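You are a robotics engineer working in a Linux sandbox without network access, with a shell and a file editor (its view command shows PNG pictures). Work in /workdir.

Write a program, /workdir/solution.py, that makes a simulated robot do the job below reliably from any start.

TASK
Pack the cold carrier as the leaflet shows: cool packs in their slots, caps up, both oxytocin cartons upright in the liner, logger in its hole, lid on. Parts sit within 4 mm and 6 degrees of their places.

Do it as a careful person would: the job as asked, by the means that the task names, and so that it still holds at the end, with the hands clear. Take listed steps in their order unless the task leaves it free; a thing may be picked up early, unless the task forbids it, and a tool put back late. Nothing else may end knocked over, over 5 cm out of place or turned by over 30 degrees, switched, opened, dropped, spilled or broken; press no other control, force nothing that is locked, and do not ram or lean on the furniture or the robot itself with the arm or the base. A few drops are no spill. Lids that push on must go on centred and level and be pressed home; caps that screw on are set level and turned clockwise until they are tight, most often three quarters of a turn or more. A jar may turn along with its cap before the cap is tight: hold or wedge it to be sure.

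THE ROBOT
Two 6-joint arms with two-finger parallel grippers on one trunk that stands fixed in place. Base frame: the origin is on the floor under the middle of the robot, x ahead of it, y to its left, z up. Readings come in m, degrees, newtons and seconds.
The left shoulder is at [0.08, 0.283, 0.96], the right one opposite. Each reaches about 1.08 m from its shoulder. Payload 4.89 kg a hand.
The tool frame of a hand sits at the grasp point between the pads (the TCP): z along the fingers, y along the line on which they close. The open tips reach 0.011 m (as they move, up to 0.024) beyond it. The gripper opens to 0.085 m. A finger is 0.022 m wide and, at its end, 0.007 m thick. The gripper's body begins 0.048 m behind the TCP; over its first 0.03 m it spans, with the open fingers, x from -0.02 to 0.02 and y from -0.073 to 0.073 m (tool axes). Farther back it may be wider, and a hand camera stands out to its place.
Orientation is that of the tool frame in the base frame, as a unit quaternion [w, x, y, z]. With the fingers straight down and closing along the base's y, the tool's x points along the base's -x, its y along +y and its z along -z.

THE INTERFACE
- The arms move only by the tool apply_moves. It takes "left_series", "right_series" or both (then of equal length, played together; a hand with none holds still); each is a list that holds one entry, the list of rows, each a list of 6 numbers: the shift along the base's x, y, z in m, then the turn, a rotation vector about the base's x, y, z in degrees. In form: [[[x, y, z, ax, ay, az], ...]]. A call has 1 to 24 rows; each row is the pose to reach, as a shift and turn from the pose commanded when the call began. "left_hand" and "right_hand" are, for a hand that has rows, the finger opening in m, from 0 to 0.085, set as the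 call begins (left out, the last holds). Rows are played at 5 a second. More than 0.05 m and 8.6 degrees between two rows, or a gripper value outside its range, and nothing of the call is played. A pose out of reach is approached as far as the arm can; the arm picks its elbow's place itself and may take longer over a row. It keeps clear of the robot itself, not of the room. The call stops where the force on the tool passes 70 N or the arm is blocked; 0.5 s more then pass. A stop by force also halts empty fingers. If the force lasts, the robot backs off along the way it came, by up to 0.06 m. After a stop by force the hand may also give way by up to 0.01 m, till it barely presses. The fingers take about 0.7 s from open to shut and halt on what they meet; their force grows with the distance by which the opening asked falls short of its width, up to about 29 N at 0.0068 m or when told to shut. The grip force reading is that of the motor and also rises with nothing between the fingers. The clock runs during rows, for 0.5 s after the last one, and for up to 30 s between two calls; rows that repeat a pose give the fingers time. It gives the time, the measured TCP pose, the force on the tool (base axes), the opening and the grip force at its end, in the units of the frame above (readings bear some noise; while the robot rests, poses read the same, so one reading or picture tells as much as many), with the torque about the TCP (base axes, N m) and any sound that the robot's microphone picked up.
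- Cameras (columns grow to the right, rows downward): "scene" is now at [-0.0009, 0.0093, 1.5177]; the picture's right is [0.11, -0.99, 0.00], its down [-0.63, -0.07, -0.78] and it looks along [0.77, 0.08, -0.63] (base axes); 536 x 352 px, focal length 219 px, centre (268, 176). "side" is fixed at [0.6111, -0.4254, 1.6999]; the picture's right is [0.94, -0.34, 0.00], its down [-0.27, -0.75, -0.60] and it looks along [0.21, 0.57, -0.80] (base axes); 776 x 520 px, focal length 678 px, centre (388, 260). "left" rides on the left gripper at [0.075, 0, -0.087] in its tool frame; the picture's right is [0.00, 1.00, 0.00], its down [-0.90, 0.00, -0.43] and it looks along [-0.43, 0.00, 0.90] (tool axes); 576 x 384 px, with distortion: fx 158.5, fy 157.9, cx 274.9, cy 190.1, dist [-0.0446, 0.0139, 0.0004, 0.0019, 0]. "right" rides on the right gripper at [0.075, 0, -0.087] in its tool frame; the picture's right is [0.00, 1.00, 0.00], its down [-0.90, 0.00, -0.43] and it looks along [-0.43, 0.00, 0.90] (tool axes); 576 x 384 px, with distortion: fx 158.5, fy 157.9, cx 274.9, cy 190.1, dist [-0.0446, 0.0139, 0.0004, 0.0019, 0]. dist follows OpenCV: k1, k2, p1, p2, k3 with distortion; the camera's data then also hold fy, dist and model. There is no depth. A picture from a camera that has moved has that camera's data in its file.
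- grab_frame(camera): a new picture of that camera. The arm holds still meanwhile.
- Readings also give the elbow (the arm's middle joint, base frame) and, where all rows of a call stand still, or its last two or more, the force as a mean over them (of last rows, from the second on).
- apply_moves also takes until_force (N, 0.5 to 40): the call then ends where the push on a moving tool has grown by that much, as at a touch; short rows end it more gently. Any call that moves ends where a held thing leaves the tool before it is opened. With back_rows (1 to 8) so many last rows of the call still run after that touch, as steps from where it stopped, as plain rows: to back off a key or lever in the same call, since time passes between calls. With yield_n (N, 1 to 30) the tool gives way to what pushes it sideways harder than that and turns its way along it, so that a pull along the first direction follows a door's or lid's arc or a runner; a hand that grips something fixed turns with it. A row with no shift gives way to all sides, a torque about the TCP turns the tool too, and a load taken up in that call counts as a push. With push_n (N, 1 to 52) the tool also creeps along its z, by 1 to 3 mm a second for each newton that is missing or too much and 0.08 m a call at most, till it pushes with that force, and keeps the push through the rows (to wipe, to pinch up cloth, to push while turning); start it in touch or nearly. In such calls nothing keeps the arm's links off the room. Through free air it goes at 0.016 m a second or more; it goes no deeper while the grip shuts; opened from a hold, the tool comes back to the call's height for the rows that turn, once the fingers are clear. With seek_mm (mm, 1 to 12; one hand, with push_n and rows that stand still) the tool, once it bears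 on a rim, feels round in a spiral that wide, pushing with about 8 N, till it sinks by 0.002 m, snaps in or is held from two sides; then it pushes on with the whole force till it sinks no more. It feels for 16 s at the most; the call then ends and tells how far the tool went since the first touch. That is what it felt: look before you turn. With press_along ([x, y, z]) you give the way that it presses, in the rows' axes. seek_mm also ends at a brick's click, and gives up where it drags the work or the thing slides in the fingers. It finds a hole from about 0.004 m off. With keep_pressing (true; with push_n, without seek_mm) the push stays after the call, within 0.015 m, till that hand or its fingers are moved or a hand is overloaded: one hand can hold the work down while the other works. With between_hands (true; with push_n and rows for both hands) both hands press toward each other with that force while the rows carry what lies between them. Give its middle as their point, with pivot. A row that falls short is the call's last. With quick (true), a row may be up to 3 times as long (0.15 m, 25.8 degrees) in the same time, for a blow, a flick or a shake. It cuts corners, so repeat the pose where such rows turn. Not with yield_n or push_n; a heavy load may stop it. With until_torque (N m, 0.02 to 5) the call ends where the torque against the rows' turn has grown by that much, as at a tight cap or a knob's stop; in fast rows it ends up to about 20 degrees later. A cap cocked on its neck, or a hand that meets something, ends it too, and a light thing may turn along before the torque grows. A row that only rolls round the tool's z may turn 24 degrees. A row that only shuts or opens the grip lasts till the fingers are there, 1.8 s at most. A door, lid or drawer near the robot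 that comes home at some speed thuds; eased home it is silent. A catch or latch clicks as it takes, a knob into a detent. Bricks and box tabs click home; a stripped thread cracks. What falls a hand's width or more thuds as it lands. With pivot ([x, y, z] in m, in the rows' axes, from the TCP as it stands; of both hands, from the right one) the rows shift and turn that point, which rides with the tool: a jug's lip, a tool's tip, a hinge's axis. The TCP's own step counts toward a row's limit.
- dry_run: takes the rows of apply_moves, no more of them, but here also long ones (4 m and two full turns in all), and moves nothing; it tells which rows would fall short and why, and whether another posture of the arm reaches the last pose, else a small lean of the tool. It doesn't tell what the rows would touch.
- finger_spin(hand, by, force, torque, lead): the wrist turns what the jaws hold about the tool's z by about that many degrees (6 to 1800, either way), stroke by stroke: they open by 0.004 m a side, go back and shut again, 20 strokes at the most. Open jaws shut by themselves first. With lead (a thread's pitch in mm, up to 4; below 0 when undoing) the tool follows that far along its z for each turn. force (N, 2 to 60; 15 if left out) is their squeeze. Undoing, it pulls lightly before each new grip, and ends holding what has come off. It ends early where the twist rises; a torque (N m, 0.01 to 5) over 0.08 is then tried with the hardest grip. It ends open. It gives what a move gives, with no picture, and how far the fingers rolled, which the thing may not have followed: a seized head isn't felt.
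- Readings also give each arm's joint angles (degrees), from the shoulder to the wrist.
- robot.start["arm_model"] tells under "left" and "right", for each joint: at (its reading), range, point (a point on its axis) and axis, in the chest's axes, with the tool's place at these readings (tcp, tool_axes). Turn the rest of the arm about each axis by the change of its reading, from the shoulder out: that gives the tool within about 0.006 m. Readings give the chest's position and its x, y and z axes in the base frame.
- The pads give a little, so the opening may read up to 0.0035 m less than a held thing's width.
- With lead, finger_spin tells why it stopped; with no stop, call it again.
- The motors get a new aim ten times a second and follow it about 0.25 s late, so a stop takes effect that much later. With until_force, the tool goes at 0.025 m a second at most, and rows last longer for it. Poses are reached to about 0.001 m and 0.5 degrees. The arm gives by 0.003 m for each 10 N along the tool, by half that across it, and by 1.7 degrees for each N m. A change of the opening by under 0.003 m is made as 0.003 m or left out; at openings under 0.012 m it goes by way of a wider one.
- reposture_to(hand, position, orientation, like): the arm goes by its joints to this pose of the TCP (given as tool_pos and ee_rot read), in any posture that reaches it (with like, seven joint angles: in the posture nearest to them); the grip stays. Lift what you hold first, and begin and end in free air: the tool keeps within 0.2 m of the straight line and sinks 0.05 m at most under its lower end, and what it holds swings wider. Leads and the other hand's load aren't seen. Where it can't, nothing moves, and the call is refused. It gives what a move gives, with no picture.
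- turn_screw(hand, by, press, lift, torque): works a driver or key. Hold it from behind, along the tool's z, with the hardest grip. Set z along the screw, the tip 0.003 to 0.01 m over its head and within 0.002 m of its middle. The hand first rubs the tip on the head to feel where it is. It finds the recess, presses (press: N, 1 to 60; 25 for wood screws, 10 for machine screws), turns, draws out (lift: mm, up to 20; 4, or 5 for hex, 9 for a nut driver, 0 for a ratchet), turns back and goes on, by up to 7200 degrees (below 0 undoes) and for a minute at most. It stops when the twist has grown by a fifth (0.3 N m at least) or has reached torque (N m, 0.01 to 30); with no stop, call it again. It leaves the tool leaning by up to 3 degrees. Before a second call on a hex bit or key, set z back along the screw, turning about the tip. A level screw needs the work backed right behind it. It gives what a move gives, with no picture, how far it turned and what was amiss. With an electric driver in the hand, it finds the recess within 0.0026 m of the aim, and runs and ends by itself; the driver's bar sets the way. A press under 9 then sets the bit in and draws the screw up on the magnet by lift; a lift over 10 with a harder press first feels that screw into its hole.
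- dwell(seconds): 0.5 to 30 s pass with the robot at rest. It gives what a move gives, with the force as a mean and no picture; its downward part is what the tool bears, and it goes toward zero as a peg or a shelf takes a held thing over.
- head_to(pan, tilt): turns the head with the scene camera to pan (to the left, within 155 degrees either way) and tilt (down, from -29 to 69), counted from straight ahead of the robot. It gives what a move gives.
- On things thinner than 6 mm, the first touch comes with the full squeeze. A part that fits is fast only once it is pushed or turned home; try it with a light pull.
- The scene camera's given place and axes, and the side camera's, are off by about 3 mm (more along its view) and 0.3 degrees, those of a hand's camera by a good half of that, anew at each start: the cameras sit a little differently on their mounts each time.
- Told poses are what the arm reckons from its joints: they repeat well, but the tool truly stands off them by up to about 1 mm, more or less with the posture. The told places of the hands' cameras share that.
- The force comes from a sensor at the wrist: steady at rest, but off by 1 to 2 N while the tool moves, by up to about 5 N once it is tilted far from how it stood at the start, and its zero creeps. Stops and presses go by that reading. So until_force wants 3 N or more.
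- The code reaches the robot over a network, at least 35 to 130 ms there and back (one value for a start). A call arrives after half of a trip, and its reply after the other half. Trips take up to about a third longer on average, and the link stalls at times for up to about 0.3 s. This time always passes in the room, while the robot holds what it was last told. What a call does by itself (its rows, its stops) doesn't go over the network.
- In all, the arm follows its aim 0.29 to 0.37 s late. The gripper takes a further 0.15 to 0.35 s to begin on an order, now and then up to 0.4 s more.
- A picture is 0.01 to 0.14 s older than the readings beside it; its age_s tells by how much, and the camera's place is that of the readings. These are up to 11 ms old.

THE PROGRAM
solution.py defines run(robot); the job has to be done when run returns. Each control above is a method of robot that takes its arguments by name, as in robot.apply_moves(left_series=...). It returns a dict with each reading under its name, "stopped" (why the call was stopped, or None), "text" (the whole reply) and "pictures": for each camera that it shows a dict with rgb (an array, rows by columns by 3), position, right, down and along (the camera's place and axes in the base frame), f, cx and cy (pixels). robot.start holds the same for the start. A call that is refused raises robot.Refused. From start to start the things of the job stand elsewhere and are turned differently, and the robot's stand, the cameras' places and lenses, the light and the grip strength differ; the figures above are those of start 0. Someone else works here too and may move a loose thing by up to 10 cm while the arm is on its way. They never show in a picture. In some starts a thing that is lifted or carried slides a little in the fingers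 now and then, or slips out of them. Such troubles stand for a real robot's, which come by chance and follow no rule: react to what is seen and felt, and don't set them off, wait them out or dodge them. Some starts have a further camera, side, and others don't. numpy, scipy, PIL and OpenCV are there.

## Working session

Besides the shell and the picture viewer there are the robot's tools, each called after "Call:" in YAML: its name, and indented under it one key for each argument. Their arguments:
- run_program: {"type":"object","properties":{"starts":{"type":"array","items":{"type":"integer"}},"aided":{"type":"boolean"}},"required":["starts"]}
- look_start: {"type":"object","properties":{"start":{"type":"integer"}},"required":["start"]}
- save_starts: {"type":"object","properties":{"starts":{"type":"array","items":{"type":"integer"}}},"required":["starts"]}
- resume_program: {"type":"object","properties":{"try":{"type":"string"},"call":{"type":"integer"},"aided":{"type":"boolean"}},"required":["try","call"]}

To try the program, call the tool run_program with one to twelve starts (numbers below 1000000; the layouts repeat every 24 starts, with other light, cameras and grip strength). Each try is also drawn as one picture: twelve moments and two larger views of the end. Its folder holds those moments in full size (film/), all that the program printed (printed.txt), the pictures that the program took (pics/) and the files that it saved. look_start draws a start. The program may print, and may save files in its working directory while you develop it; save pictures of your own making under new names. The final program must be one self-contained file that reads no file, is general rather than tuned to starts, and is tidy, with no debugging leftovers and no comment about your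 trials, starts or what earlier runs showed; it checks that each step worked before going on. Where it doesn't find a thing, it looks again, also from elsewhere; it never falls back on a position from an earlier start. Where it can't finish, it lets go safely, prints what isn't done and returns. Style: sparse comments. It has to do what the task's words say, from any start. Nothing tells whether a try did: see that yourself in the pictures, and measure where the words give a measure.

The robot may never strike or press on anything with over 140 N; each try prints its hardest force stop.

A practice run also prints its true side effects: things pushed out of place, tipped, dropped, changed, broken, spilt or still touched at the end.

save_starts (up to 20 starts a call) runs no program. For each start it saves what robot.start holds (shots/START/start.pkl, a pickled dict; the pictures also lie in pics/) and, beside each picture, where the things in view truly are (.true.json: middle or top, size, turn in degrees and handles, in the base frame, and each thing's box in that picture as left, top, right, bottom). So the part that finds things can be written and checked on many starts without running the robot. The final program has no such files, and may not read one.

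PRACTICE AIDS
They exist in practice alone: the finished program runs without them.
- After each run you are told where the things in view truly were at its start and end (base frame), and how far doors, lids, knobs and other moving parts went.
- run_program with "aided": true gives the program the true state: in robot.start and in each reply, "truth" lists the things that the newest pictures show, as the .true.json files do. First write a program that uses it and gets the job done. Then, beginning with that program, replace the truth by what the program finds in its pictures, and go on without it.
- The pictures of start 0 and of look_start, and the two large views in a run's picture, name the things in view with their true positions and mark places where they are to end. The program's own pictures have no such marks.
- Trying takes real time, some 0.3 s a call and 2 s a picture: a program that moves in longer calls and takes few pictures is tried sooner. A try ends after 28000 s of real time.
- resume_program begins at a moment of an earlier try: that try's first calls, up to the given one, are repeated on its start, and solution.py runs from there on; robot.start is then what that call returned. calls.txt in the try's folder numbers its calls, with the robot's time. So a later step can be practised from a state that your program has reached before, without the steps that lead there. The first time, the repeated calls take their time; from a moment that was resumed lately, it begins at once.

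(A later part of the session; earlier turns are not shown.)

```bash
cd /workdir && cat dev/p4_hand.py dev/p5_scene.py
```

```text
# ---------------------------------------------------------------- the hands

class Trouble(Exception):
    """A step didn't work out."""


CAMERA = np.array([75, 0, -87]) * MM
HAND_BODY = [box(-38, 38, -38, 38, -150, -66), box(-56, -30, -18, 18, -122, -84), box(30, 97, -17, 17, -118, -83)]
OPENEST, SQUEEZE, SLACK = 85 * MM, 9 * MM, 7 * MM


def tip_reach(width):
    return np.interp(width / MM, [28, 57, 64, 85], [24, 20, 18, 11]) * MM


def jaws(width):
    """Boxes round the palm and the fingers, in the tool frame."""
    w, tip = width / 2 / MM, tip_reach(width) / MM
    finger = [(11, w, w + 7, tip - 6, tip), (11, w, w + 13, tip - 38, tip - 6),
              (20, w, w + 22, tip - 60, tip - 38), (20, w + 10, max(w + 33, 64), -100, tip - 44)]
    return [box(-20, 20, -38, 38, -70, -48)] + [
        box(-x, x, side * y0, side * y1, z0, z1) for side in (-1, 1) for x, y0, y1, z0, z1 in finger]


@functools.cache
def hand_shell(*widths):
    """Points on the hand at these openings (mm), in the tool frame."""
    blocks = HAND_BODY + [b for w in widths for b in jaws(w * MM)]
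    return np.vstack([shell(b, 7.5 * MM if b[0][2, 3] > -15 * MM else 22 * MM) for b in blocks])


def hand_points(*widths):
    return hand_shell(*(round(w / MM) for w in widths))


class Hand:
    """One arm: its reach, its motion and its camera."""

    def __init__(self, robot, name):
        self.robot, self.name, self.reading = robot, name, robot.start
        self.mount, self.held, self.held_width = np.eye(4), None, 0.0
        self.grip = self.taken = None
        camera = camera_pose(robot.start["pictures"][name])
        self.lever = (camera[:3, 3] - self.pose[:3, 3]) @ camera[:3, :3]
        arm = robot.start["arm_model"][name]
        point, axis = np.array(arm["point"]), np.array(arm["axis"])
        across = axis[1]
        self.base = point[0] + robot.start["chest position"]
        self.offset = (point[5] - point[0]) @ across
        self.length = sum(np.linalg.norm(np.cross(point[j] - point[i], across)) for i, j in ((1, 3), (3, 4)))
        self.link = np.linalg.norm(np.cross(point[5] - point[6], axis[6]))
        self.stem = abs((point[5] - arm["tcp"]) @ axis[6])
        self.roll_limit = min(np.abs(arm["range"][6])) - 7

    @property
    def pose(self):
        w, *v = self.reading[self.name + "_ee_rot"]
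        return frame(Rotation.from_quat([*v, w]).as_matrix(), self.reading[self.name + "_tool_pos"])

    @property
    def width(self):
        return self.reading[self.name + "_grip_width"]

    @property
    def gripping(self):
        return abs(self.width - self.held_width) < 4 * MM and self.reading[self.name + "_grasp_force"] > 8

    def points(self, *widths):
        """Points on the hand and on what it holds, in the tool frame."""
        own = hand_points(self.width, *widths)
        return np.vstack([own, place(self.grip, self.held.model.shell)]) if self.held else own

    def posture(self, tool):
        """How far the arm is stretched, its last joint's angle, and where its wrist joints are."""
        x, z = tool[:3, 0], tool[:3, 2]
        outer = tool[:3, 3] - self.stem * z - self.base
        bearing = np.arctan2(outer[1], outer[0]) - np.arcsin(self.offset / max(np.hypot(*outer[:2]), 0.2))
        across = np.array([-np.sin(bearing), np.cos(bearing), 0])
        link = unit(np.array([-z[2] * across[1], z[2] * across[0], z[0] * across[1] - z[1] * across[0]]))
        inner = outer - self.link * link
        wrist = inner - self.offset * across
        roll = np.degrees(np.arctan2(-link @ tool[:3, 1], -link @ x))
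        return np.linalg.norm(wrist) / self.length, roll, np.array([outer, inner, wrist]) + self.base

    def strain(self, tool, obstacles=None):
        """The cost of standing in this pose; infinite if the arm can't."""
        stretch, roll, wrist = self.posture(tool)
        if stretch > 0.987 or abs(roll) > self.roll_limit or obstacles and obstacles.distance(wrist).min() < 0.075:
            return np.inf
        lean = angle(tool[:3, 2], -Z)
        return lean / 50 + max(lean - 30, 0) / 10 + max(stretch - 0.955, 0) * 40 + abs(roll) / 400

    def play(self, poses, width=None, **options):
        """Move through the poses and come to rest; False if the way was cut short."""
        start, poses, stopped = self.pose, poses + poses[-1:] * 2, None
        if width is not None:
            options[self.name + "_hand"] = float(np.clip(width, 0, OPENEST))
        while poses and not stopped:
            count = len(poses) if len(poses) <= 22 else 19
            rows = [[*(p[:3, 3] - start[:3, 3]).tolist(), *np.degrees(rotvec(p @ inv(start))).tolist()]
                    for p in poses[:count]]
            try:
                self.reading = self.robot.apply_moves(**{self.name + "_series": [rows]}, **options)
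            except self.robot.Refused as why:
                raise Trouble(f"a move was refused: {why}")
            start, poses, stopped = poses[count - 1], poses[count:], self.reading["stopped"]
        if stopped:
            self.reading = self.robot.dwell(seconds=0.5)
        if self.held:
            thing = self.held
            thing.pose = self.pose @ self.grip
            if not self.gripping:
                thing.lost, self.held = True, None
                raise Trouble(f"the {thing.model.name} has left the fingers")
        return not stopped

    def line(self, goal, step=0.02, **options):
        return self.play(between(self.pose, goal, step=step), **options)

    def open_to(self, width):
        self.play([self.pose] * 2, width)

    def hover(self, tool, ceiling, points=None):
        """The pose over this one at which hand and load are above the ceiling."""
        points = self.points() if points is None else points
        return raised(tool, max(ceiling - place(tool, points)[:, 2].min(), 0))

    def route(self, goal, ceiling, width=None):
        """A way above the ceiling that keeps the arm within its reach and its last joint's range."""
        start, points = self.pose, self.points(width or self.width)
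        back = unit((self.base - (start[:3, 3] + goal[:3, 3]) / 2) * [1, 1, 0])
        axes = [Z, start[:3, 2]] if self.held else [start[:3, 2]]
        floor = min([ceiling] + [place(t, points)[:, 2].min() for t in (start, goal)]) - 5 * MM
        most = max(0.99, self.posture(start)[0] + 0.003, self.posture(goal)[0] + 0.003)
        bows = [up * Z + pull * back for pull in (0, 0.06, 0.15) for up in (0, 0.03, 0.08)]
        for axis, bow, laps in itertools.product(axes, bows, (0, 1, -1)):
            path = between(start, goal, axis, laps, bow, 0.03 if self.held else 0.045)
            stretch, roll = np.array([self.posture(t)[:2] for t in [start] + path]).T
            if (stretch.max() < most and np.abs(np.diff(roll)).max() < 90
                    and all(place(t, points)[:, 2].min() > floor for t in path)):
                return path
        raise Trouble(f"the {self.name} hand finds no way")

    def lift(self, ceiling):
        goal = self.hover(self.pose, ceiling)
        if not close(goal, self.pose, 4, 1) and not self.line(goal):
            raise Trouble(f"the {self.name} hand was stopped on its way up")

    def travel(self, goal, ceiling, width=None):
        self.lift(ceiling)
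        goal = self.hover(goal, ceiling, self.points(width or self.width))
        if width is None and close(goal, self.pose, 3, 1.5):
            return
        if not self.play(self.route(goal, ceiling, width), width) or not close(self.pose, goal, 8, 4):
            raise Trouble(f"the {self.name} hand didn't get where it should")

    def vantage(self, target, distance, spin, lean):
        """A pose from which the camera sees the target, leaning outward as far as the reach needs."""
        outward = heading(target - self.base)
        for more in range(0, 50, 5):
            tool = turn(Z, outward) @ turn(Y, -lean - more) @ turn(Z, spin) @ DOWN
            tool[:3, 3] = target - tool[:3, :3] @ (distance * unit(Z - 0.2 * X) + CAMERA)
            if self.strain(tool) < np.inf and self.posture(tool)[0] < 0.97:
                return tool

    def look(self):
        view = View(self.robot.grab_frame(camera=self.name)["pictures"][self.name])
        view.told[:3, 3] = self.pose[:3, 3] + view.told[:3, :3] @ self.lever
        view.pose = view.told @ self.mount
        view.blind = view.cover(moved(self.pose, jaws(self.width) + HAND_BODY[:1]), 2)
        return view

    def calibrate(self, views, guess, height_spread):
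        """Find the camera's mount from views of the carrier; returns the carrier's pose, or None."""
        sigma = np.r_[spread(2.5, 2.5, 3, 0.3, 0.3, 0.3), spread(20, 20, height_spread, 0.1, 0.1, 20)]

        def solution(x):
            return twist(x[:6] * sigma[:6]), guess @ twist(x[6:12] * sigma[6:])

        def errors(x):
            mount, pose = solution(x)
            return np.concatenate([m.error(pose, m.view.told @ mount) for m in matches])

        x, pose = np.zeros(13), guess
        for reach in (5, 4, 3, 2, 2):
            matches = [Match(v, CARRIER, pose, Others(), reach) for v in views]
            x = settle(errors, x, reach / 3)
            self.mount, pose = solution(x)
            for view in views:
                view.pose = view.told @ self.mount
        if all((np.abs(m.error(pose)) < 1).sum() > 0.55 * m.tried for m in matches):
            return pose


# ---------------------------------------------------------------- the scene

STAND_FLOOR = 4 * MM
SEATED = spread(1, 1, 1, 0.7, 0.7, 1.5)
UPRIGHT = [np.eye(4)]
TOPPLED = [turn(X, 90), turn(X, -90), turn(Y, 90), turn(Y, -90), turn(X, 180)]
LEANING = [turn(axis, a) for axis in (X, Y) for a in (-60, -30, 30, 60, 120, -120)]


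class Thing:
    def __init__(self, model, pose):
        self.model, self.pose = model, pose
        self.seat, self.stand, self.lost = None, None, False

    @property
    def middle(self):
        return place(self.pose, self.model.middle)

    @property
    def upright(self):
        return angle(self.pose[:3, 2], Z) < 10

    @property
    def solids(self):
        return [] if self.lost else moved(self.pose, self.model.solids)

    def near(self, pose, millimetres, degrees):
        turned = gap(self.pose, pose)[1] if self.model.symmetry else angle(self.pose[:3, 2], pose[:3, 2])
        return turned < degrees and np.linalg.norm(place(pose, self.model.middle) - self.middle) < millimetres * MM


class Scene:
    """What is known of the things on the bench. Packed things ride with the carrier."""

    def __init__(self, bench):
        self.bench, self.things, self.walls, self.ground = bench, [], [], None

    @property
    def carrier(self):
        return self.things[0]

    def all(self, model):
        return [t for t in self.things if t.model is model]

    def loose(self, model):
        return sorted((t for t in self.all(model) if t.seat is None), key=lambda t: t.middle[0])

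    def put(self, thing, pose):
        thing.pose, thing.lost = pose, False
        if thing.model.stand and thing.upright and abs(pose[2, 3] - self.bench - STAND_FLOOR) < 2.5 * MM:
            thing.stand = moved(pose, [thing.model.stand])[0]
        for packed in self.things:
            if packed.seat is not None:
                packed.pose = self.carrier.pose @ packed.seat

    def blocks(self, *without):
        return [b for t in self.things if t not in without for b in t.solids] + [
            t.stand for t in self.things if t.stand]

    def cover(self, model, *without, more=()):
        alike = [b for t in self.things if t not in without and t.model.colour == model.colour for b in t.solids]
        return Others(self.blocks(*without) + list(more), alike)

    def obstacles(self, *without):
        return Boxes(self.blocks(*without) + self.walls)

    def ceiling(self, *without):
        tops = [place(t.pose, t.model.shell)[:, 2].max() for t in self.things if t not in without and not t.lost]
        return max(tops + [self.bench + 0.11]) + 15 * MM

    def bound(self):
        """Take the bench as level under all things, and what lies behind the last of them as a wall."""
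        points = np.vstack([place(t.pose, t.model.shell) for t in self.things])
        points = points[:, :2] if self.ground is None else np.vstack([points[:, :2], self.ground[:, 0]])
        self.ground = cv2.convexHull(points.astype(np.float32))
        near, far = points[:, 0].min() - 0.1, points[:, 0].max() + 0.04
        self.walls = [(shift(near + 0.5, 0, self.bench - 0.2), np.array([0.5, 1, 0.2])),
                      (shift(far, 0, self.bench) @ turn(Y, 12) @ shift(0.1), np.array([0.1, 1, 0.32]))]

    def fit(self, model, guess, views, without=(), reaches=(5, 3, 2)):
        """Fit a thing as resting flat on the bench or in its stand if it nearly does, else as free."""
        middle, stand, sigma = place(guess, model.middle), [], FREE
        axis = guess[:3, np.abs(guess[2, :3]).argmax()]
        flat = twist(np.r_[0, 0, 0, np.cross(axis * np.sign(axis[2]), Z)]) @ frame(guess[:3, :3])
        flat = frame(pos=middle) @ flat @ shift(*-model.middle)
        low = place(flat, model.shell)[:, 2].min() - self.bench
        if abs(axis[2]) > np.cos(np.radians(2.5)) and abs(low - 2 * MM) < 5 * MM:
            guess, sigma = raised(flat, -low), RESTING
            if model.stand and flat[2, 2] > 0.9 and low > 2 * MM:
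                guess = raised(guess, STAND_FLOOR)
                stand = moved(guess, [model.stand])
        return Fit(model, guess, views, self.cover(model, *without, more=stand), sigma, frame(pos=middle), reaches)

    def search(self, model, views, middle, span, postures=UPRIGHT, lifts=(0,), without=(), count=5, was=None):
        """Fits of the model within span of middle, the best first."""
        pitch, level = np.clip(model.size.min() / 5, 5 * MM, 12 * MM), len(lifts) == 1
        line = np.arange(-span, span + pitch / 2, pitch)
        grid = np.stack(np.meshgrid(line, line, [0]), -1).reshape(-1, 3) + [middle[0], middle[1], self.bench]
        others = self.cover(model, *without)
        solid = Boxes([b for t in self.things if t not in without and (level or t.model not in (CARRIER, LINER))
                       for b in t.solids])
        jitter = spread(4, 4, 0, 0, 0, 5) if level else spread(4, 4, 4, *[10 * (len(postures) > 1)] * 2, 6)
        guesses = []
        for posture in postures:
            about, erect = posture @ shift(z=-model.key_height), posture[2, 2] == 1
            height = -place(about, model.shell)[:, 2].min() + STAND_FLOOR * bool(model.stand and erect)
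            centres = likely_places(model, np.vstack([grid + (height + lift) * Z for lift in lifts]), views)
            centres = centres[solid.distance(centres) > 2 * MM]
            yaws = np.arange(0, model.symmetry / len(model.twins) or 1, 10) if erect else np.arange(0, 360, 20)
            poses = np.array([turn(Z, yaw) @ about for yaw in yaws])[None].repeat(len(centres), 0)
            poses[:, :, :3, 3] += centres[:, None]
            guesses += peaks(model, poses.reshape(-1, 4, 4), views, others, count, jitter)
        if len(guesses) > 2 * count:
            guesses = distinct(model, np.array(guesses), merit(model, guesses, views, others), 2 * count)
        fits = []
        for guess in guesses:
            fit = self.fit(model, guess, views, without, (5, 4, 3))
            twins = [self.fit(model, fit.pose @ turn(Z, a), views, without, (3, 2)) for a in model.twins]
            fits.append(max(twins, key=lambda f: f.evidence + (0 if was is None else 6 * f.pose[:3, 0] @ was[:3, 0])))
        fits = [f for f in fits if solid.distance(place(f.pose, model.middle)[None])[0] > 0]
        return sorted(fits, key=lambda f: -f.rank)

    def collect(self, model, count, views):
        """Add things of this kind until there are count of them."""
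        if len(self.all(model)) < count:
            for fit in self.search(model, views, self.carrier.middle, 0.4, count=2 * count + 3):
                free = Boxes(self.blocks()).distance(place(fit.pose, model.middle)[None])[0] > 2 * MM
                if fit.good and free and len(self.all(model)) < count:
                    self.things.append(Thing(model, fit.pose))
                    self.put(self.things[-1], fit.pose)
        return len(self.all(model)) == count

    def fill(self, thing, view):
        return agreement(thing.model, [thing.pose], [view], self.cover(thing.model, thing))[0, 0]

    def in_sight(self, thing, view):
        distance = np.linalg.norm(thing.middle - view.eye)
        whole = thing.model.area / 4 * view.focal.prod() / distance ** 2
        area = agreement(thing.model, [thing.pose], [view], self.cover(thing.model, thing))[1, 0]
        return distance < 0.4 and area > max(whole / 2, 100)

    def measure(self, thing, views, correct=True):
        """Whether these views show the thing in its known place, which they may then correct."""
        fit = self.fit(thing.model, thing.pose, views, [thing])
        there = fit.good and thing.near(fit.pose, 6, 6)
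        if there and correct:
            self.put(thing, fit.pose)
        return there

    def regain(self, thing, views, anyhow):
        """Seek a thing that isn't where it was: standing, or else lying or caught on others."""
        tries = [(UPRIGHT, (0,), 0.15)]
        if anyhow:
            tries = [(UPRIGHT + TOPPLED, (0,), 0.35), (UPRIGHT + TOPPLED + LEANING, np.arange(0, 0.125, 0.008), 0.2)]
        riders = [t for t in self.things if t is thing or thing is self.carrier and t.seat is not None]
        fits = []
        for postures, lifts, span in tries:
            found = self.search(thing.model, views, thing.middle, span, postures, lifts, riders, was=thing.pose)
            fits = sorted(fits + [f for f in found if f.good], key=lambda f: -f.rank * (1 + 0.1 * f.pose[2, 2]))
            if fits and fits[0].score > 0.7:
                break
        if fits:
            thing.stand = None if thing.pose[2, 3] < self.bench + 0.01 else thing.stand
            self.put(thing, fits[0].pose)
        return bool(fits)

    def free(self, model, seats):
        packed = [t.seat for t in self.all(model) if t.seat is not None]
        return [s for s in seats if all(gap(s, p)[0] > 0.01 for p in packed)]

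    def aims(self, model, seats):
        """Where in the carrier to aim for these seats, in every turn that suits the model, with costs."""
        packed = [t.seat for t in self.all(CARTON) if t.seat is not None]
        if model is CARTON and packed:
            side, (x, y) = np.sign(seats[0][1, 3]), self.all(LINER)[0].seat[:2, 3]
            seats = [shift(x, (y + packed[0][1, 3] + side * 44.5 * MM) / 2, seats[0][2, 3])]
        turns = range(0, 360, min(model.symmetry, 180) or 30)
        return [(s @ turn(Z, a), 3 * (model.symmetry == 360 and a > 0)) for s in seats for a in turns]

    def find_seated(self, thing, seats, views):
        """Look for the thing in these seats, home or caught on the way down."""
        model, others, best = thing.model, self.cover(thing.model, thing), (0, None)
        for seat, a, z in itertools.product(seats, model.twins, np.arange(0, 0.05, 4 * MM)):
            pose = raised(self.carrier.pose @ seat @ turn(Z, a), z)
            if agreement(model, [pose], views, others)[0, 0] > 0.5:
                fit = Fit(model, pose, views, others, SEATED, raised(pose, 0.05))
                weight = fit.good * fit.evidence * fit.score * (1 if z else 1.2) - fit.surprise / 3
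                best = max(best, (weight, fit.pose), key=lambda b: b[0])
        if best[0]:
            self.put(thing, best[1])
        return best[0] > 0

    def seat_under(self, thing, seats):
        """The seat in which the thing stands, and how far it stands over its floor."""
        for seat, a in itertools.product(seats, range(0, 360, min(thing.model.symmetry, 180) or 360)):
            home = self.carrier.pose @ seat @ turn(Z, a)
            proud = thing.pose[2, 3] - home[2, 3]
            if thing.near(raised(home, proud), 3.8, 5.5):
                return seat, proud
        return None, np.inf

    def rests(self, thing, shun=None):
        """Poses for the thing on free parts of the bench, away from shun, with costs."""
        model, blocks = thing.model, Boxes(self.blocks(thing) + (shun.solids if shun else []))
        corner, far = self.ground.min(0)[0], self.ground.max(0)[0]
        grid = np.array([(x, y, self.bench + 0.01) for x in np.arange(corner[0], far[0], 0.01)
                         for y in np.arange(corner[1], far[1], 0.01)])
        inside = np.array([cv2.pointPolygonTest(self.ground, tuple(p[:2]), True) for p in grid])
        space = np.minimum(blocks.distance(grid), inside + 0.025) * (inside > 0.015)
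        spots = []
        for i in np.argsort(-space)[:400]:
            if space[i] > 0.015 and len(spots) < 5 and all(np.linalg.norm(grid[i] - p) > 0.04 for p in spots):
                spots.append(grid[i])
        postures = [turn(Z, heading(thing.pose[:3, 0]) + a) for a in range(0, 360, 30)]
        postures += [turn(Z, a) @ lying for a in range(0, 360, 90) for lying in TOPPLED[:4] if not thing.upright]
        goals = []
        for spot, posture in itertools.product(spots, postures):
            pose = frame(pos=spot) @ posture @ shift(*-model.middle)
            pose = raised(pose, self.bench - place(pose, model.shell)[:, 2].min())
            room = blocks.room(place(pose, model.shell), 0.03)
            if room > 5 * MM:
                goals.append((pose, (0.03 - room) * 100 + 12 * (1 - pose[2, 2]) + 2 * pose[0, 2]))
        return goals


# ---------------------------------------------------------------- choosing a grip

Grip = namedtuple("Grip", "tool width cost")
Plan = namedtuple("Plan", "cost hand grip opening goal index")


@functools.cache
def grips(model):
    """Ways to hold a model: the tool's pose in its frame, the width held and what speaks against it."""
    along, across = np.meshgrid(np.arange(0.5, 37), np.arange(-10.5, 11))
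    found = []
    for yaws, width, breadth, low, high in model.holds:
        for side in (0, 90, 180, 270):
            half, top = (breadth, (high - low) / 2) if side % 180 == 0 else ((high - low) / 2, breadth)
            offsets = (0, 0.35, -0.35, 0.6, -0.6, 0.8, -0.8) if half > 10 else (0,)
            for tilt, bite, offset in itertools.product(range(-50, 51, 5), (6, 10, 14, 17, 20), offsets):
                sin, cos = np.sin(np.radians(tilt)), np.cos(np.radians(tilt))
                u, z = offset * half + bite / 2 * sin / cos, top - bite
                on = (abs(u - along * sin + across * cos) < half) & (abs(z + along * cos + across * sin) < top)
                depth = on.sum() / min(22, 2 * half, 2 * top)
                if depth < 9:
                    continue
                held = shift(u * MM, 0, z * MM) @ turn(Y, -tilt) @ DOWN @ shift(z=-tip_reach(width * MM))
                cost = 0.2 * (20 - min(depth, 20)) + 1.5 * abs(offset) * min(half / 30, 1) + 0.7 * (breadth > width)
                for yaw in yaws:
                    tool = shift(z=(low + high) / 2 * MM) @ turn(Z, yaw) @ turn(Y, side) @ held
                    eye = place(tool, CAMERA)
                    flank = (np.abs(eye[:2]) - model.size[:2] / 2).max() / max(eye[2], 0.05)
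                    found.append(Grip(tool, width * MM, cost + 8 * np.clip(0.2 - flank, 0, 0.25)))
    return sorted(found, key=lambda g: g.cost)


def release_height(tool, width, obstacles):
    """How far over this pose the fingers are free to open."""
    return obstacles.rise(place(tool, hand_points(width, min(width + SLACK, OPENEST))), 1.5 * MM)


def plan(scene, hands, thing, goals, most_drop, choices):
    """The best hand, grip and goal for moving the thing; goals are (pose, cost)."""
    obstacles, itself = scene.obstacles(thing), Boxes(thing.solids)
    ceiling, best, falls = scene.ceiling(thing), Plan(np.inf, *[None] * 5), {}

    def strain(hand, pose, grip):
        tool = pose @ grip.tool
        if tool[2, 2] > -np.cos(np.radians(58)) or hand.strain(tool) == np.inf:
            return np.inf
        lift = ceiling - place(pose, thing.model.shell)[:, 2].min()
        return max(hand.strain(tool, obstacles), hand.strain(raised(tool, max(lift, 0))))

    def fall(pose, grip):
        key = grip.width, (np.round(pose @ grip.tool, 4) + 0.0).tobytes()
        if key not in falls:
            drop = release_height(pose @ grip.tool, grip.width, obstacles) / MM
            falls[key] = 0.12 * drop + 0.2 * max(drop - 25, 0) if drop <= most_drop / MM else np.inf
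        return falls[key]

    def entry(grip):
        tool, ways = thing.pose @ grip.tool, [(np.inf, None)]
        for play in (9, 6, 4):
            opening = min(grip.width + 2 * play * MM, OPENEST)
            room = obstacles.room(place(tool, hand_points(opening, grip.width))) / MM
            if room > 1.5 and itself.room(place(tool, hand_points(opening))) > 3 * MM:
                ways.append((0.6 * max(7 - room, 0) + 0.3 * (9 - play), opening))
            if room > 7:
                break
        return min(ways, key=lambda w: w[0])

    for grip in choices:
        costs = [(grip.cost + strain(hand, thing.pose, grip), hand) for hand in hands if grip.cost < best.cost]
        if not any(cost < best.cost for cost, _ in costs):
            continue
        tight, opening = entry(grip)
        for (cost, hand), (index, (goal, extra)) in itertools.product(costs, enumerate(goals)):
            cost += tight + extra
            cost += strain(hand, goal, grip) if cost < best.cost else 0
            if cost < best.cost and cost + fall(goal, grip) < best.cost:
                best = Plan(cost + fall(goal, grip), hand, grip, opening, goal, index)
    return best if best.hand else None
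```

```bash
cd /workdir && cat dev/p6_job.py
```

```text
# ---------------------------------------------------------------- the job

ROUGH_BENCH = 0.85
FIRM, SLID = spread(0.6, 0.5, 0.6, 0.4, 0.5, 0.4), spread(8, 0.6, 10, 0.6, 8, 0.6)
NUDGES = np.array([(0, 0), (0, 0), (1, 0), (-1, 0), (0, 1), (0, -1), (2, 0), (-2, 0)]) * 0.9 * MM


class Job:
    def __init__(self, robot):
        self.robot, self.scene = robot, Scene(ROUGH_BENCH)
        self.hands = [Hand(robot, name) for name in ("left", "right")]

    # -- looking

    def park(self, hand):
        spot = np.r_[hand.base[:2] + (0.47, 0), self.scene.bench + 0.33]
        goal = frame(pos=spot) @ DOWN
        if hand.held:
            swing = turn(Z, -heading(hand.pose[:3, 3] - hand.base))
            goal = frame((swing @ hand.pose)[:3, :3], spot)
        if np.linalg.norm(hand.pose[:3, 3] - spot) > 0.03:
            hand.travel(goal, self.scene.ceiling(hand.held))

    def make_way(self, hand):
        for other in self.hands:
            if other is not hand:
                self.park(other)

    def view_from(self, hand, tool):
        self.make_way(hand)
        hand.travel(tool, self.scene.ceiling(*(h.held for h in self.hands)) + 0.02,
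                    None if hand.width > 0.08 else OPENEST)
        return hand.look()

    def tour(self, middle, offsets, distance, spin, lean):
        """Views of places round middle, each taken by the nearer free hand."""
        views = []
        for offset in offsets:
            target = np.r_[middle[:2] + offset, self.scene.bench + 0.06]
            free = sorted((h for h in self.hands if not h.held), key=lambda h: np.linalg.norm(h.base - target))
            for hand in free:
                tool = hand.vantage(target, distance, spin, lean)
                if tool is not None:
                    views.append(self.view_from(hand, tool))
                    break
        return views

    def sweeps(self):
        """Views of the whole bench, each lot from new sides."""
        corners = [(0, 0.16), (0.17, 0.12), (0.17, -0.12), (0, -0.18)]
        for spin, lean, wide in ((0, 5, 1), (80, 0, 1), (-80, 0, 1.3), (150, 25, 1)):
            corners = corners[::-1]
            yield self.tour(self.scene.carrier.middle, np.array(corners) * [1, wide], 0.28, spin, lean)

    def sight_carrier(self):
        """Rough places of the carrier, from the head's camera."""
        pan, tilt = self.robot.start["head pan, tilt"]
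        for aside in (0, 25, -25):
            if aside:
                self.robot.head_to(pan=pan + aside, tilt=tilt)
            view = View(self.robot.grab_frame(camera="scene")["pictures"]["scene"])
            for fit in self.scene.search(CARRIER, [view], (0.7, 0), 0.45)[:2]:
                if fit.fill > 0.5:
                    yield fit.pose

    def calibrate(self, hand, rough):
        """Calibrate the hand's camera on the carrier; returns the views taken, or none if it failed."""
        scene, target, first = self.scene, place(rough, 0.08 * Z), not self.scene.things
        tools = [hand.vantage(target, d, spin, lean) for d, spin, lean in
                 ((0.28, 0, 25), (0.22, 85, 0), (0.2, 0, 0), (0.22, -85, 0), (0.24, -150, 25))]
        hand.mount = np.eye(4)
        views = [self.view_from(hand, tool) for tool in tools if tool is not None]
        lifts = np.arange(-0.03, 0.031, 0.015) if first else (0,)
        for fit in scene.search(CARRIER, views, target, 0.09, lifts=lifts, without=scene.things, count=3)[:2]:
            guess = frame(pos=fit.pose[:3, 3]) @ turn(Z, heading(fit.pose[:3, 0]))
            pose = hand.calibrate(views, guess if first else at_height(guess, scene.bench), 10 if first else 0.7)
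            if pose is not None:
                scene.bench = pose[2, 3] if first else (scene.bench + pose[2, 3]) / 2
                scene.things = [Thing(CARRIER, pose)]
                return views
        return []

    def gather(self, views):
        """Look the bench over until all parts are known."""
        for more in self.sweeps():
            views += more
            if all([self.scene.collect(model, len(seats), views) for model, seats, _ in STEPS[::-1]]):
                break
            views = more
        self.scene.bound()

    def survey(self):
        views = []
        for hand in self.hands:
            self.park(hand)
        for hand in self.hands:
            for rough in itertools.chain([t.pose for t in self.scene.things], self.sight_carrier()):
                taken = self.calibrate(hand, rough)
                if taken:
                    views += taken
                    break
                self.park(hand)
            else:
                raise Trouble("the carrier wasn't found")
        self.gather(views)

    def seek(self, thing, seats=()):
        """Look for a thing that isn't where it was, near its last place first."""
        scene, views = self.scene, []
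        thing.lost = True
        near = [view for distance, spin in ((0.28, 0), (0.24, 85), (0.24, -85))
                for view in self.tour(thing.middle, [(0, 0)], distance, spin, 0)]
        for more in itertools.chain([near], self.sweeps()):
            views = views[-3:] + more
            if thing is not scene.carrier and not scene.measure(scene.carrier, more):
                scene.regain(scene.carrier, more, False)
            if scene.find_seated(thing, seats, views) or scene.regain(thing, views, True):
                return
        raise Trouble(f"the {thing.model.name} wasn't found")

    def review(self, view, target=None):
        """Check the loose things in this view; True if any of them has moved."""
        scene, changed = self.scene, False
        for thing in sorted(scene.things, key=lambda t: t is not target):
            loose = thing.seat is None and not thing.lost and all(h.held is not thing for h in self.hands)
            if not loose or not (thing is target or scene.in_sight(thing, view)):
                continue
            before = thing.pose
            if not scene.measure(thing, [view], thing is target) and not scene.regain(thing, [view], False):
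                self.seek(thing)
                return True
            changed |= not thing.near(before, 6, 8)
        return changed

    # -- picking up

    def fetch(self, thing, goals, most_drop):
        """Pick the thing up with a grip that suits one of the goals; None if there is no such grip."""
        scene = self.scene
        for _ in range(5):
            chosen = plan(scene, self.hands, thing, goals(), most_drop, grips(thing.model))
            if chosen is None:
                return None
            self.make_way(chosen.hand)
            chosen.hand.travel(thing.pose @ chosen.grip.tool, scene.ceiling(), chosen.opening)
            if not self.review(chosen.hand.look(), thing):
                self.grasp(chosen.hand, thing, chosen.grip, chosen.opening)
                return chosen
        raise Trouble(f"the {thing.model.name} isn't seen twice in one place")

    def grasp(self, hand, thing, grip, opening):
        scene, name, tool = self.scene, thing.model.name, thing.pose @ grip.tool
        hand.line(at_height(tool, hand.pose[2, 3]))
        thing.lost = not hand.line(tool, until_force=5)
        if thing.lost:
            raise Trouble(f"the fingers met something above the {name}")
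        view = hand.look()
        thing.lost = not scene.measure(thing, [view]) and scene.fill(thing, view) < 0.55
        if thing.lost:
            raise Trouble(f"the {name} isn't between the fingers")
        off = place(inv(hand.pose) @ thing.pose, grip.tool[:3, 3])[1]
        if abs(off) > 0.8 * MM:
            hand.line(hand.pose @ shift(y=off))
        hand.open_to(grip.width - SQUEEZE)
        hand.held_width = grip.width
        thing.lost = not hand.gripping
        if thing.lost:
            hand.open_to(opening)
            raise Trouble(f"the fingers didn't close on the {name}")
        seen = inv(hand.pose) @ thing.pose @ grip.tool
        pitch = np.degrees(rotvec(seen)[1])
        hand.grip = hand.taken = shift(seen[0, 3], 0, seen[2, 3]) @ turn(Y, pitch) @ inv(grip.tool)
        hand.held = thing
        hand.lift(scene.ceiling(thing))

    def measure_held(self, hand, view):
        """Find how the thing lies in the fingers now."""
        thing, tool = hand.held, hand.pose
        model, others = thing.model, self.scene.cover(thing.model, thing)
        firm = Fit(model, tool @ hand.taken, [view], others, FIRM, tool)
        guesses = [tool @ hand.taken]
        if firm.score < 0.7 or firm.surprise > 12:
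            slides = itertools.product(range(-15, 16, 3), range(-9, 22, 3), range(-44, 45, 4))
            poses = [tool @ shift(x * MM, 0, z * MM) @ turn(Y, a) @ hand.taken for x, z, a in slides]
            guesses += list(distinct(model, np.array(poses), merit(model, poses, [view]), 4))
        slid = max((Fit(model, g, [view], others, SLID, tool) for g in guesses), key=lambda f: f.fill * f.evidence)
        if slid.good and (firm.surprise > 12 or slid.evidence > 1.15 * firm.evidence + 2):
            hand.grip = hand.taken = inv(tool) @ slid.pose
        elif firm.good:
            hand.grip = inv(tool) @ firm.pose
        thing.pose = tool @ hand.grip

    # -- putting down

    def release(self, hand):
        hand.held = None
        hand.open_to(hand.held_width + SLACK)
        hand.lift(self.scene.ceiling())

    def set_down(self, hand, rest):
        """Lower the held thing onto the bench by touch and let go."""
        scene, thing = self.scene, hand.held
        hand.travel(rest @ inv(hand.grip), scene.ceiling(thing))
        view = hand.look()
        self.measure_held(hand, view)
        if self.review(view):
            raise Trouble("the bench has changed")
        tool = rest @ inv(hand.grip)
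        hand.travel(tool, scene.ceiling(thing))
        drop = release_height(tool, hand.width, scene.obstacles(thing))
        hand.line(raised(tool, 0.015 + drop), until_force=4)
        hand.line(raised(tool, drop or -3 * MM), step=2 * MM, until_force=3)
        self.release(hand)
        thing.pose = rest
        thing.lost = not scene.measure(thing, [hand.look()])

    def approach(self, hand, seat):
        """Carry the held thing to its seat and find both anew, from where it leaves the carrier in view."""
        scene, thing = self.scene, hand.held
        for _ in range(4):
            tool, ceiling = scene.carrier.pose @ seat @ inv(hand.grip), scene.ceiling(thing)
            aside = frame(pos=unit(tool[:3, 0] * [-1, -1, 0]) * max(thing.model.size[0] - 0.07, 0)) @ tool
            self.make_way(hand)
            hand.travel(aside if hand.strain(hand.hover(aside, ceiling)) < np.inf else tool, ceiling)
            view = hand.look()
            self.measure_held(hand, view)
            if scene.measure(scene.carrier, [view]):
                return hand.travel(scene.carrier.pose @ seat @ inv(hand.grip), ceiling)
            if not scene.regain(scene.carrier, [view], False):
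                self.seek(scene.carrier)
        raise Trouble("the carrier isn't seen twice in one place")

    def align(self, hand, goal):
        """Bring the held thing to goal, a pose in the carrier."""
        scene, thing = self.scene, hand.held
        for _ in range(4):
            hand.line(scene.carrier.pose @ goal @ inv(hand.grip), until_force=5)
            view = hand.look()
            self.measure_held(hand, view)
            if not scene.measure(scene.carrier, [view]) and scene.fill(scene.carrier, view) < 0.55:
                raise Trouble("the carrier has moved")
            if close(thing.pose, scene.carrier.pose @ goal, 2, 1.5):
                return hand.line(scene.carrier.pose @ goal @ inv(hand.grip), until_force=5)
        raise Trouble(f"the {thing.model.name} doesn't come to rest over its seat")

    def insert(self, hand, seat, mouth):
        """Lower the held thing into its seat as far as the fingers can go, and let go."""
        scene, thing = self.scene, hand.held
        self.approach(hand, seat)
        for nudge in NUDGES:
            toward = unit((hand.pose[:3, 0] @ scene.carrier.pose[:3, :3])[:2])
            goal = shift(*(nudge[0] * toward + nudge[1] * toward[::-1] * (-1, 1))) @ seat
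            self.align(hand, at_height(goal, mouth + 5 * MM))
            start, home = hand.pose, scene.carrier.pose @ goal @ inv(hand.grip)
            drop = release_height(home, hand.width, scene.obstacles(thing))
            hand.line(raised(home, drop or -2 * MM), step=3 * MM, until_force=6)
            if hand.pose[2, 3] < max(home[2, 3] + drop + 3 * MM, start[2, 3] - 0.04):
                return self.release(hand)
            hand.line(start)
        raise Trouble(f"the {thing.model.name} doesn't go in")

    def press(self, thing, seat, force):
        """Push the thing down into its seat with shut fingers; returns the hand used."""
        scene, model = self.scene, thing.model
        obstacles, options = scene.obstacles(thing), []
        spot = np.array([0, 0, model.size[2]]) + (model is LINER) * np.array([0, 32, 0]) * MM
        for hand, yaw, lean in itertools.product(self.hands, range(0, 360, 15), (0, 8, 16, 24)):
            lowest = tip_reach(0) + 11 * MM * np.tan(np.radians(lean))
            tool = frame(pos=place(scene.carrier.pose @ seat, spot)) @ turn(Z, yaw) @ turn(Y, -lean) @ DOWN
            tool = tool @ shift(z=-lowest)
            rise = obstacles.rise(place(tool, hand_points(0)), MM)
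            over = hand.hover(tool, scene.ceiling(), hand_points(0))
            options.append((hand.strain(over, obstacles) + rise / MM, hand, raised(tool, rise or -force * 0.5 * MM)))
        cost, hand, tool = min(options, key=lambda o: o[0])
        if cost == np.inf:
            raise Trouble(f"the {model.name} is out of reach")
        self.make_way(hand)
        hand.travel(tool, scene.ceiling(), 0.0)
        hand.line(tool, step=3 * MM, until_force=force)
        hand.lift(scene.ceiling())
        hand.open_to(OPENEST)
        return hand

    # -- the steps

    def bring(self, thing, seats, mouth):
        """Move the thing into one of the seats; returns the hand used, or None if no grip suits."""
        scene = self.scene
        aims = scene.aims(thing.model, seats)
        chosen = self.fetch(thing, lambda: [(scene.carrier.pose @ aim, cost) for aim, cost in aims], 0.045)
        if chosen:
            self.insert(chosen.hand, aims[chosen.index][0], mouth)
            return chosen.hand

    def rearrange(self, thing):
        """Stand the thing on a free place, or else take one of its neighbours away."""
        scene = self.scene
        loose = [t for t in scene.things[1:] if t.seat is None and not t.lost]
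        for other in sorted(loose, key=lambda t: Boxes(t.solids).distance(thing.middle[None])[0])[:4]:
            chosen = self.fetch(other, lambda: scene.rests(other, thing), 0.008)
            if chosen:
                return self.set_down(chosen.hand, chosen.goal)
        raise Trouble(f"the {thing.model.name} can't be gripped")

    def pack(self, model, seats, mouth):
        """Put one more thing of this kind into the carrier."""
        scene, pressed = self.scene, False
        if len(scene.all(model)) < len(seats) and not scene.loose(model):
            self.gather([])
        if not scene.loose(model):
            raise Trouble(f"a {model.name} wasn't found")
        seats, thing = scene.free(model, seats), scene.loose(model)[0]
        for _ in range(14):
            for lost in [t for t in scene.things if t.lost]:
                self.seek(lost, seats if lost is thing else ())
            seat, proud = scene.seat_under(thing, seats)
            if proud < 3 * MM and (pressed or model is not LID):
                thing.seat = inv(scene.carrier.pose) @ raised(thing.pose, -proud)
                return
            try:
                if seat is not None and not pressed:
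                    pressed, hand = True, self.press(thing, seat, 20 if model is LID else 10)
                else:
                    pressed = False
                    for thing in [thing] + [t for t in scene.loose(model) if t is not thing and not t.lost]:
                        hand = self.bring(thing, seats, mouth)
                        if hand:
                            break
                    else:
                        self.rearrange(thing)
                        continue
                view = hand.look()
                scene.measure(scene.carrier, [view])
                thing.lost = not scene.find_seated(thing, seats, [view])
            except Trouble as why:
                print("Trying again:", why)
                self.recover()
        raise Trouble(f"a {model.name} wouldn't go in")

    def recover(self):
        """Bring both hands up and empty."""
        scene = self.scene
        for hand, _ in itertools.product(self.hands, range(3)):
            with contextlib.suppress(Trouble):
                hand.lift(scene.ceiling(hand.held))
                if hand.held:
                    grip = Grip(inv(hand.grip), hand.held_width, 0)
                    chosen = plan(scene, [hand], hand.held, scene.rests(hand.held), 0.015, [grip])
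                    if chosen:
                        self.make_way(hand)
                        self.set_down(hand, chosen.goal)
        for hand in self.hands:
            if hand.held:
                thing = hand.held
                with contextlib.suppress(Trouble):
                    hand.line(raised(hand.pose, scene.bench - place(thing.pose, thing.model.shell)[:, 2].min()),
                              until_force=4)
                thing.lost = True
                self.release(hand)

    def undone(self):
        return [model.name for model, seats, _ in STEPS if self.scene.free(model, seats)]


def run(robot):
    job = Job(robot)
    try:
        job.survey()
        for model, seats, mouth in STEPS:
            for _ in seats:
                job.pack(model, seats, mouth)
    except Trouble as why:
        print(f"Not done ({why}); still to pack:", ", ".join(job.undone()))
    with contextlib.suppress(Trouble):
        job.recover()
        for hand in job.hands:
            job.park(hand)
```

```bash
cd /workdir && cat dev/trace.py dev/dbg.py note.sh last.sh build.sh; ls runs | tail -20
```

```text
# ================= development tracing =================
import sys, pickle, time, traceback
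np.set_printoptions(precision=1, suppress=True, linewidth=200)
_NAMES = {'cold carrier': CARRIER, 'cool pack': PACK, 'liner cup': LINER, 'purple oxytocin carton': CARTON, 'temperature logger': LOGGER, 'carrier lid': LID}
_S = dict(truth=[], t=0, job=None, looks=[], call=0, last={})
_out = open('trace.txt', 'w')
def _p(*a): print('%5.0f #%d' % (_S['t'], _S['call']), *a, file=_out, flush=True)
def _true(model, pose):
    c = place(pose, model.middle)
    ts = [t for t in _S['truth'] if _NAMES.get(t['name']) is model]
    if not ts: return ''
    t = min(ts, key=lambda t: np.linalg.norm(np.array(t['centre']) - c))
    sym = model.symmetry or 1
    return 'err %s yaw %.1f tilt %.1f/%s' % ((c - t['centre']) * 1e3, (heading(pose[:3, 0]) - t['yaw'] + sym / 2) % sym - sym / 2, angle(pose[:3, 2], Z), t['tilt'])
def _f(f): return 'fill %.2f sup %.2f n %d%s' % (f.fill, f.support, f.edges, '' if f.good else ' BAD')
class _Robot:
    def __init__(s, r): s.r = r; s.start = r.start; s.Refused = r.Refused
    def __getattr__(s, name):
        def call(**k):
            r = getattr(s.r, name)(**k); _S['call'] += 1
            if r.get('truth'):
                _S['truth'] = r['truth']
                for t in r['truth']:
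                    if 'pack' not in t['name'] and 'carton' not in t['name']:
                        o = _S['last'].get(t['name'])
                        if o is not None and np.linalg.norm(np.array(o) - t['centre']) > 0.003 and not any(h.held and _NAMES.get(t['name']) is h.held.model for h in _S['job'].hands): _S.get('rel', -9) + 3 < _S['call'] and _p('   TRUE MOVE', t['name'], o, t['centre'], t['tilt'])
                        _S['last'][t['name']] = t['centre']
            _S['t'] = r.get('t', _S['t'])
            if name == 'grab_frame': _S['pic'] = r['pictures'][k['camera']]
            if name == 'apply_moves':
                h = 'left' if 'left_series' in k else 'right'
                heard = r['text'][r['text'].find('heard'):][:40].split('\n')[0] if 'heard' in r['text'] else ''
                if r['stopped'] or heard: _p('   STOP', h, (r['stopped'] or '')[:150], 'F', r[h + '_wrist_force'], 'w', r[h + '_grip_width'], 'z', r[h + '_tool_pos'][2], heard)
            return r
        return call
_fits = []
_Fi = Fit.__init__
def _fi(s, *a, **k): _Fi(s, *a, **k); _fits.append(s)
Fit.__init__ = _fi
def _wrap(cls, name, post):
    f = getattr(cls, name)
    def g(*a, **k):
        _fits.clear(); t0 = time.time()
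        r = f(*a, **k)
        post(r, time.time() - t0, *a); return r
    setattr(cls, name, g)
def _look(r, dt, h):
    sc = _S['job'].scene
    _S['looks'].append(dict(call=_S['call'], pic=_S['pic'], hand=h.name, tool=h.pose, width=h.width, told=r.told, mount=h.mount, truth=_S['truth'], bench=sc.bench, held=sc.things.index(h.held) if h.held else None, grip=h.grip,
                            things=[(t.model.name, t.pose, t.seat, t.stand, t.lost) for t in sc.things]))
_wrap(Hand, 'look', _look)
_wrap(Hand, 'calibrate', lambda r, dt, h, *a: _p('calib', h.name, h.mount[:3, 3] * 1e3, np.round(np.degrees(rotvec(h.mount)), 2).tolist(), None if r is None else ('%.4f' % r[2, 3], _true(CARRIER, r))))
_wrap(Scene, 'collect', lambda r, dt, sc, m, *a: _p('collect', m.name, r, '%.1fs' % dt, [_true(m, t.pose) for t in sc.all(m)], ['%.2f/%.2f' % (f.fill, f.support) for f in sorted(_fits, key=lambda f: -f.score)[:a[0] + 3]]))
def _meas(r, dt, sc, t, v, *a):
    f = _fits[-1]; d = np.linalg.norm(t.middle - v[0].eye)
    if not r or f.score < 0.65 or d < 0.2 and _S.get('verbose'): _p('  measure', t.model.name, 'd %.2f' % d, _f(f), _true(t.model, f.pose))
_wrap(Scene, 'measure', _meas)
_wrap(Scene, 'regain', lambda r, dt, sc, t, *a: _p('  regain', t.model.name, r, '%.1fs' % dt, np.round(t.middle, 3).tolist(), _true(t.model, t.pose), ['%.2f/%.2f' % (f.fill, f.support) for f in sorted(_fits, key=lambda f: -f.score)[:4]]))
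_wrap(Job, 'fetch', lambda r, dt, j, t, *a: _p('fetched', t.model.name, r and (r.hand.name, '%.0fs' % dt, 'cost %.1f w %.1f/%.0f tilt %.0f' % (r.cost, r.hand.width * 1e3, r.opening * 1e3, np.degrees(np.arcsin(-r.grip.tool[2, 0]))), r.grip.tool[:3, 3] * 1e3)))
_mh = Job.measure_held
def _held(j, h, v):
    g = h.grip; t0 = h.taken; _fits.clear(); _mh(j, h, v)
    d = inv(h.pose) @ max(_fits[1:], key=lambda f: f.fill * f.evidence).pose
    if _S.get('verbose') or not close(h.grip, g, 1.5, 1) or _fits[-1].score < 0.6:
        _p('  held', 'NOTE slid' if h.taken is not t0 else '', _f(_fits[0]), 'sur %.0f ev %.0f/%.0f' % (_fits[0].surprise, _fits[0].evidence, max(f.evidence for f in _fits[1:])), 'loose', (d - g)[:3, 3] * 1e3, np.degrees(rotvec(d @ inv(g))), 'took', (h.grip - g)[:3, 3] * 1e3, len(_fits), _true(h.held.model, h.held.pose))
Job.measure_held = _held
_wrap(Scene, 'find_seated', lambda r, dt, sc, t, s, v: _p('seated', t.model.name, r, '%.1fs' % dt, (inv(sc.carrier.pose) @ t.pose)[:3, 3] * 1e3, _fits and _f(max(_fits, key=lambda f: f.evidence * f.score)), _true(t.model, t.pose)))
_wrap(Job, 'set_down', lambda r, dt, j, h, p: _p('NOTE set down', np.round(p[:3, 3], 3).tolist(), 'tilt %.0f' % angle(p[:3, 2], Z)))
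_rec = Job.recover
def _recover(j):
    e = sys.exc_info()[1]
    if e: _p('TROUBLE', e)
    _rec(j)
Job.recover = _recover
_rel = Job.release
def _release(j, h):
    _S['rel'] = _S['call']; _p('release', h.held.model.name, (inv(j.scene.carrier.pose) @ h.pose @ h.grip)[:3, 3] * 1e3); _rel(j, h)
Job.release = _release
_wrap(Job, 'press', lambda r, dt, *a: _p('pressed'))
_wrap(Job, 'seek', lambda r, dt, j, t, *a: _p('sought', t.model.name))
_Ji = Job.__init__
def _ji(s, r): _Ji(s, r); _S['job'] = s
Job.__init__ = _ji
_run = run
def run(robot):
    _S['verbose'] = VERBOSE
    try: _run(_Robot(robot))
    except Exception: _p(traceback.format_exc()); print(traceback.format_exc()[-600:])
    _p('end')
    pickle.dump(_S['looks'], open('looks.pkl', 'wb'))
import sys,pickle,glob,json,time
sys.path.insert(0,'/workdir/dev')
for f in ['p1_geometry','p2_models','p3_vision','p4_hand','p5_scene','p6_job']: exec(open(f'/workdir/dev/{f}.py').read())
from vt import tile
np.set_printoptions(precision=2,suppress=True,linewidth=200)
MODELS={m.name:m for m in (CARRIER,PACK,LINER,CARTON,LOGGER,LID)}
NAMES={'cold carrier':CARRIER,'cool pack':PACK,'liner cup':LINER,'purple oxytocin carton':CARTON,'temperature logger':LOGGER,'carrier lid':LID}
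def load(run): return pickle.load(open(glob.glob('/workdir/runs/%03d_*/looks.pkl'%int(run))[0],'rb'))
def mkview(l,mount=None):
    v=View(l['pic']); v.told=l['told'].copy(); v.pose=v.told@(l['mount'] if mount is None else mount)
    v.blind=blind_mask(v,l['tool'],l['width']) if 'blind_mask' in globals() else v.cover(moved(l['tool'],jaws(l['width'])+HAND_BODY[:1]),2); return v
def mkscene(l):
    sc=Scene(l['bench'])
    for n,p,s,st,lost in l['things']:
        t=Thing(MODELS[n],p); t.seat,t.stand,t.lost=s,st,lost; sc.things.append(t)
    return sc
def tpose(t): return shift(t['centre'][0],t['centre'][1],t['foot_top_z'][0])@turn(Z,t['yaw'])
def draw(v,items,S=3,crop=True,label=''):
    im=cv2.resize((np.clip(v.img*200,0,255)).astype(np.uint8)[...,::-1],None,fx=S,fy=S,interpolation=cv2.INTER_CUBIC)
    cs,_=cv2.findContours(cv2.resize(v.blind.astype(np.uint8),None,fx=S,fy=S,interpolation=0),cv2.RETR_LIST,cv2.CHAIN_APPROX_SIMPLE); cv2.drawContours(im,cs,-1,(0,255,255),1)
    al=[]
    for model,pose,others in items:
        m=Match(v,model,pose,others,2); al.append(v.project(place(pose,model.shell)))
        for o in model.outlines:
            p,n=v.outline(place(pose,o[0]),2.5)
            for u in v.project(p): cv2.circle(im,tuple(np.round((u+.5)*S-.5).astype(int)),0,(0,0,255),-1)
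        for u,e in zip(v.project(place(pose,m.points)),m.error(pose)): cv2.circle(im,tuple(np.round((u+.5)*S-.5).astype(int)),1,(0,255,0) if abs(e)<1 else (0,165,255),-1)
    if crop and al:
        a=np.vstack(al)*S; lo=np.clip(a.min(0)-25,0,None).astype(int); hi=np.clip(a.max(0)+25,0,None).astype(int); im=im[lo[1]:hi[1],lo[0]:hi[0]].copy()
    cv2.putText(im,label,(3,14),0,.5,(255,0,255),1); return im
def save(ims,cols,name='m'):
    im=tile(ims,cols); k=min(1,1700/im.shape[1],1300/im.shape[0]); cv2.imwrite(f'/workdir/view/{name}.png',cv2.resize(im,None,fx=k,fy=k,interpolation=cv2.INTER_AREA))
def loadall(*pats):
    return {f.split('/')[-2]:pickle.load(open(f,'rb')) for p in pats for f in sorted(glob.glob('/workdir/runs/%s*/looks.pkl'%p))}
def truth_of(l,model,pose):
    c=place(pose,model.middle); ts=[t for t in l['truth'] if NAMES.get(t['name']) is model]
    if not ts: return None
    t=min(ts,key=lambda t:np.linalg.norm(np.array(t['centre'])-c))
    return t if np.linalg.norm(np.array(t['centre'])-c)<0.012 else None
#!/bin/bash
# note.sh RUNPREFIX: noteworthy lines
for d in /workdir/runs/$1*/; do echo "== $(basename $d)"; grep -E "STOP|TROUBLE|regain|sought|BAD|TRUE MOVE|None|pressed|False|Traceback|Error|NOTE" $d/trace.txt | sed 's/stopped in row.*as far along as t//; s/stopped in row.*the force on the tool changed[^F]*//' | cut -c1-${2:-200} | uniq -f2; done
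#!/bin/bash
# last.sh N [width]: traces of the last N runs
for d in $(ls -d /workdir/runs/*/ | tail -${1:-1}); do echo "== $d"; cut -c1-${2:-260} $d/trace.txt; done
#!/bin/bash
# build.sh [dev [verbose]]
cd /workdir
cat dev/p1_geometry.py dev/p2_models.py dev/p3_vision.py dev/p4_hand.py dev/p5_scene.py dev/p6_job.py > solution.py
if [ "$1" = dev ]; then cat dev/trace.py >> solution.py; echo "VERBOSE = ${2:-0}" >> solution.py; fi
python -m py_compile solution.py && wc -l solution.py
013_start10
013_start11
013_start4
013_start5
013_start6
013_start7
013_start8
013_start9
014_start12
014_start13
014_start14
014_start15
014_start16
014_start17
014_start18
014_start19
014_start5
014_start6
014_start7
014_start9
```

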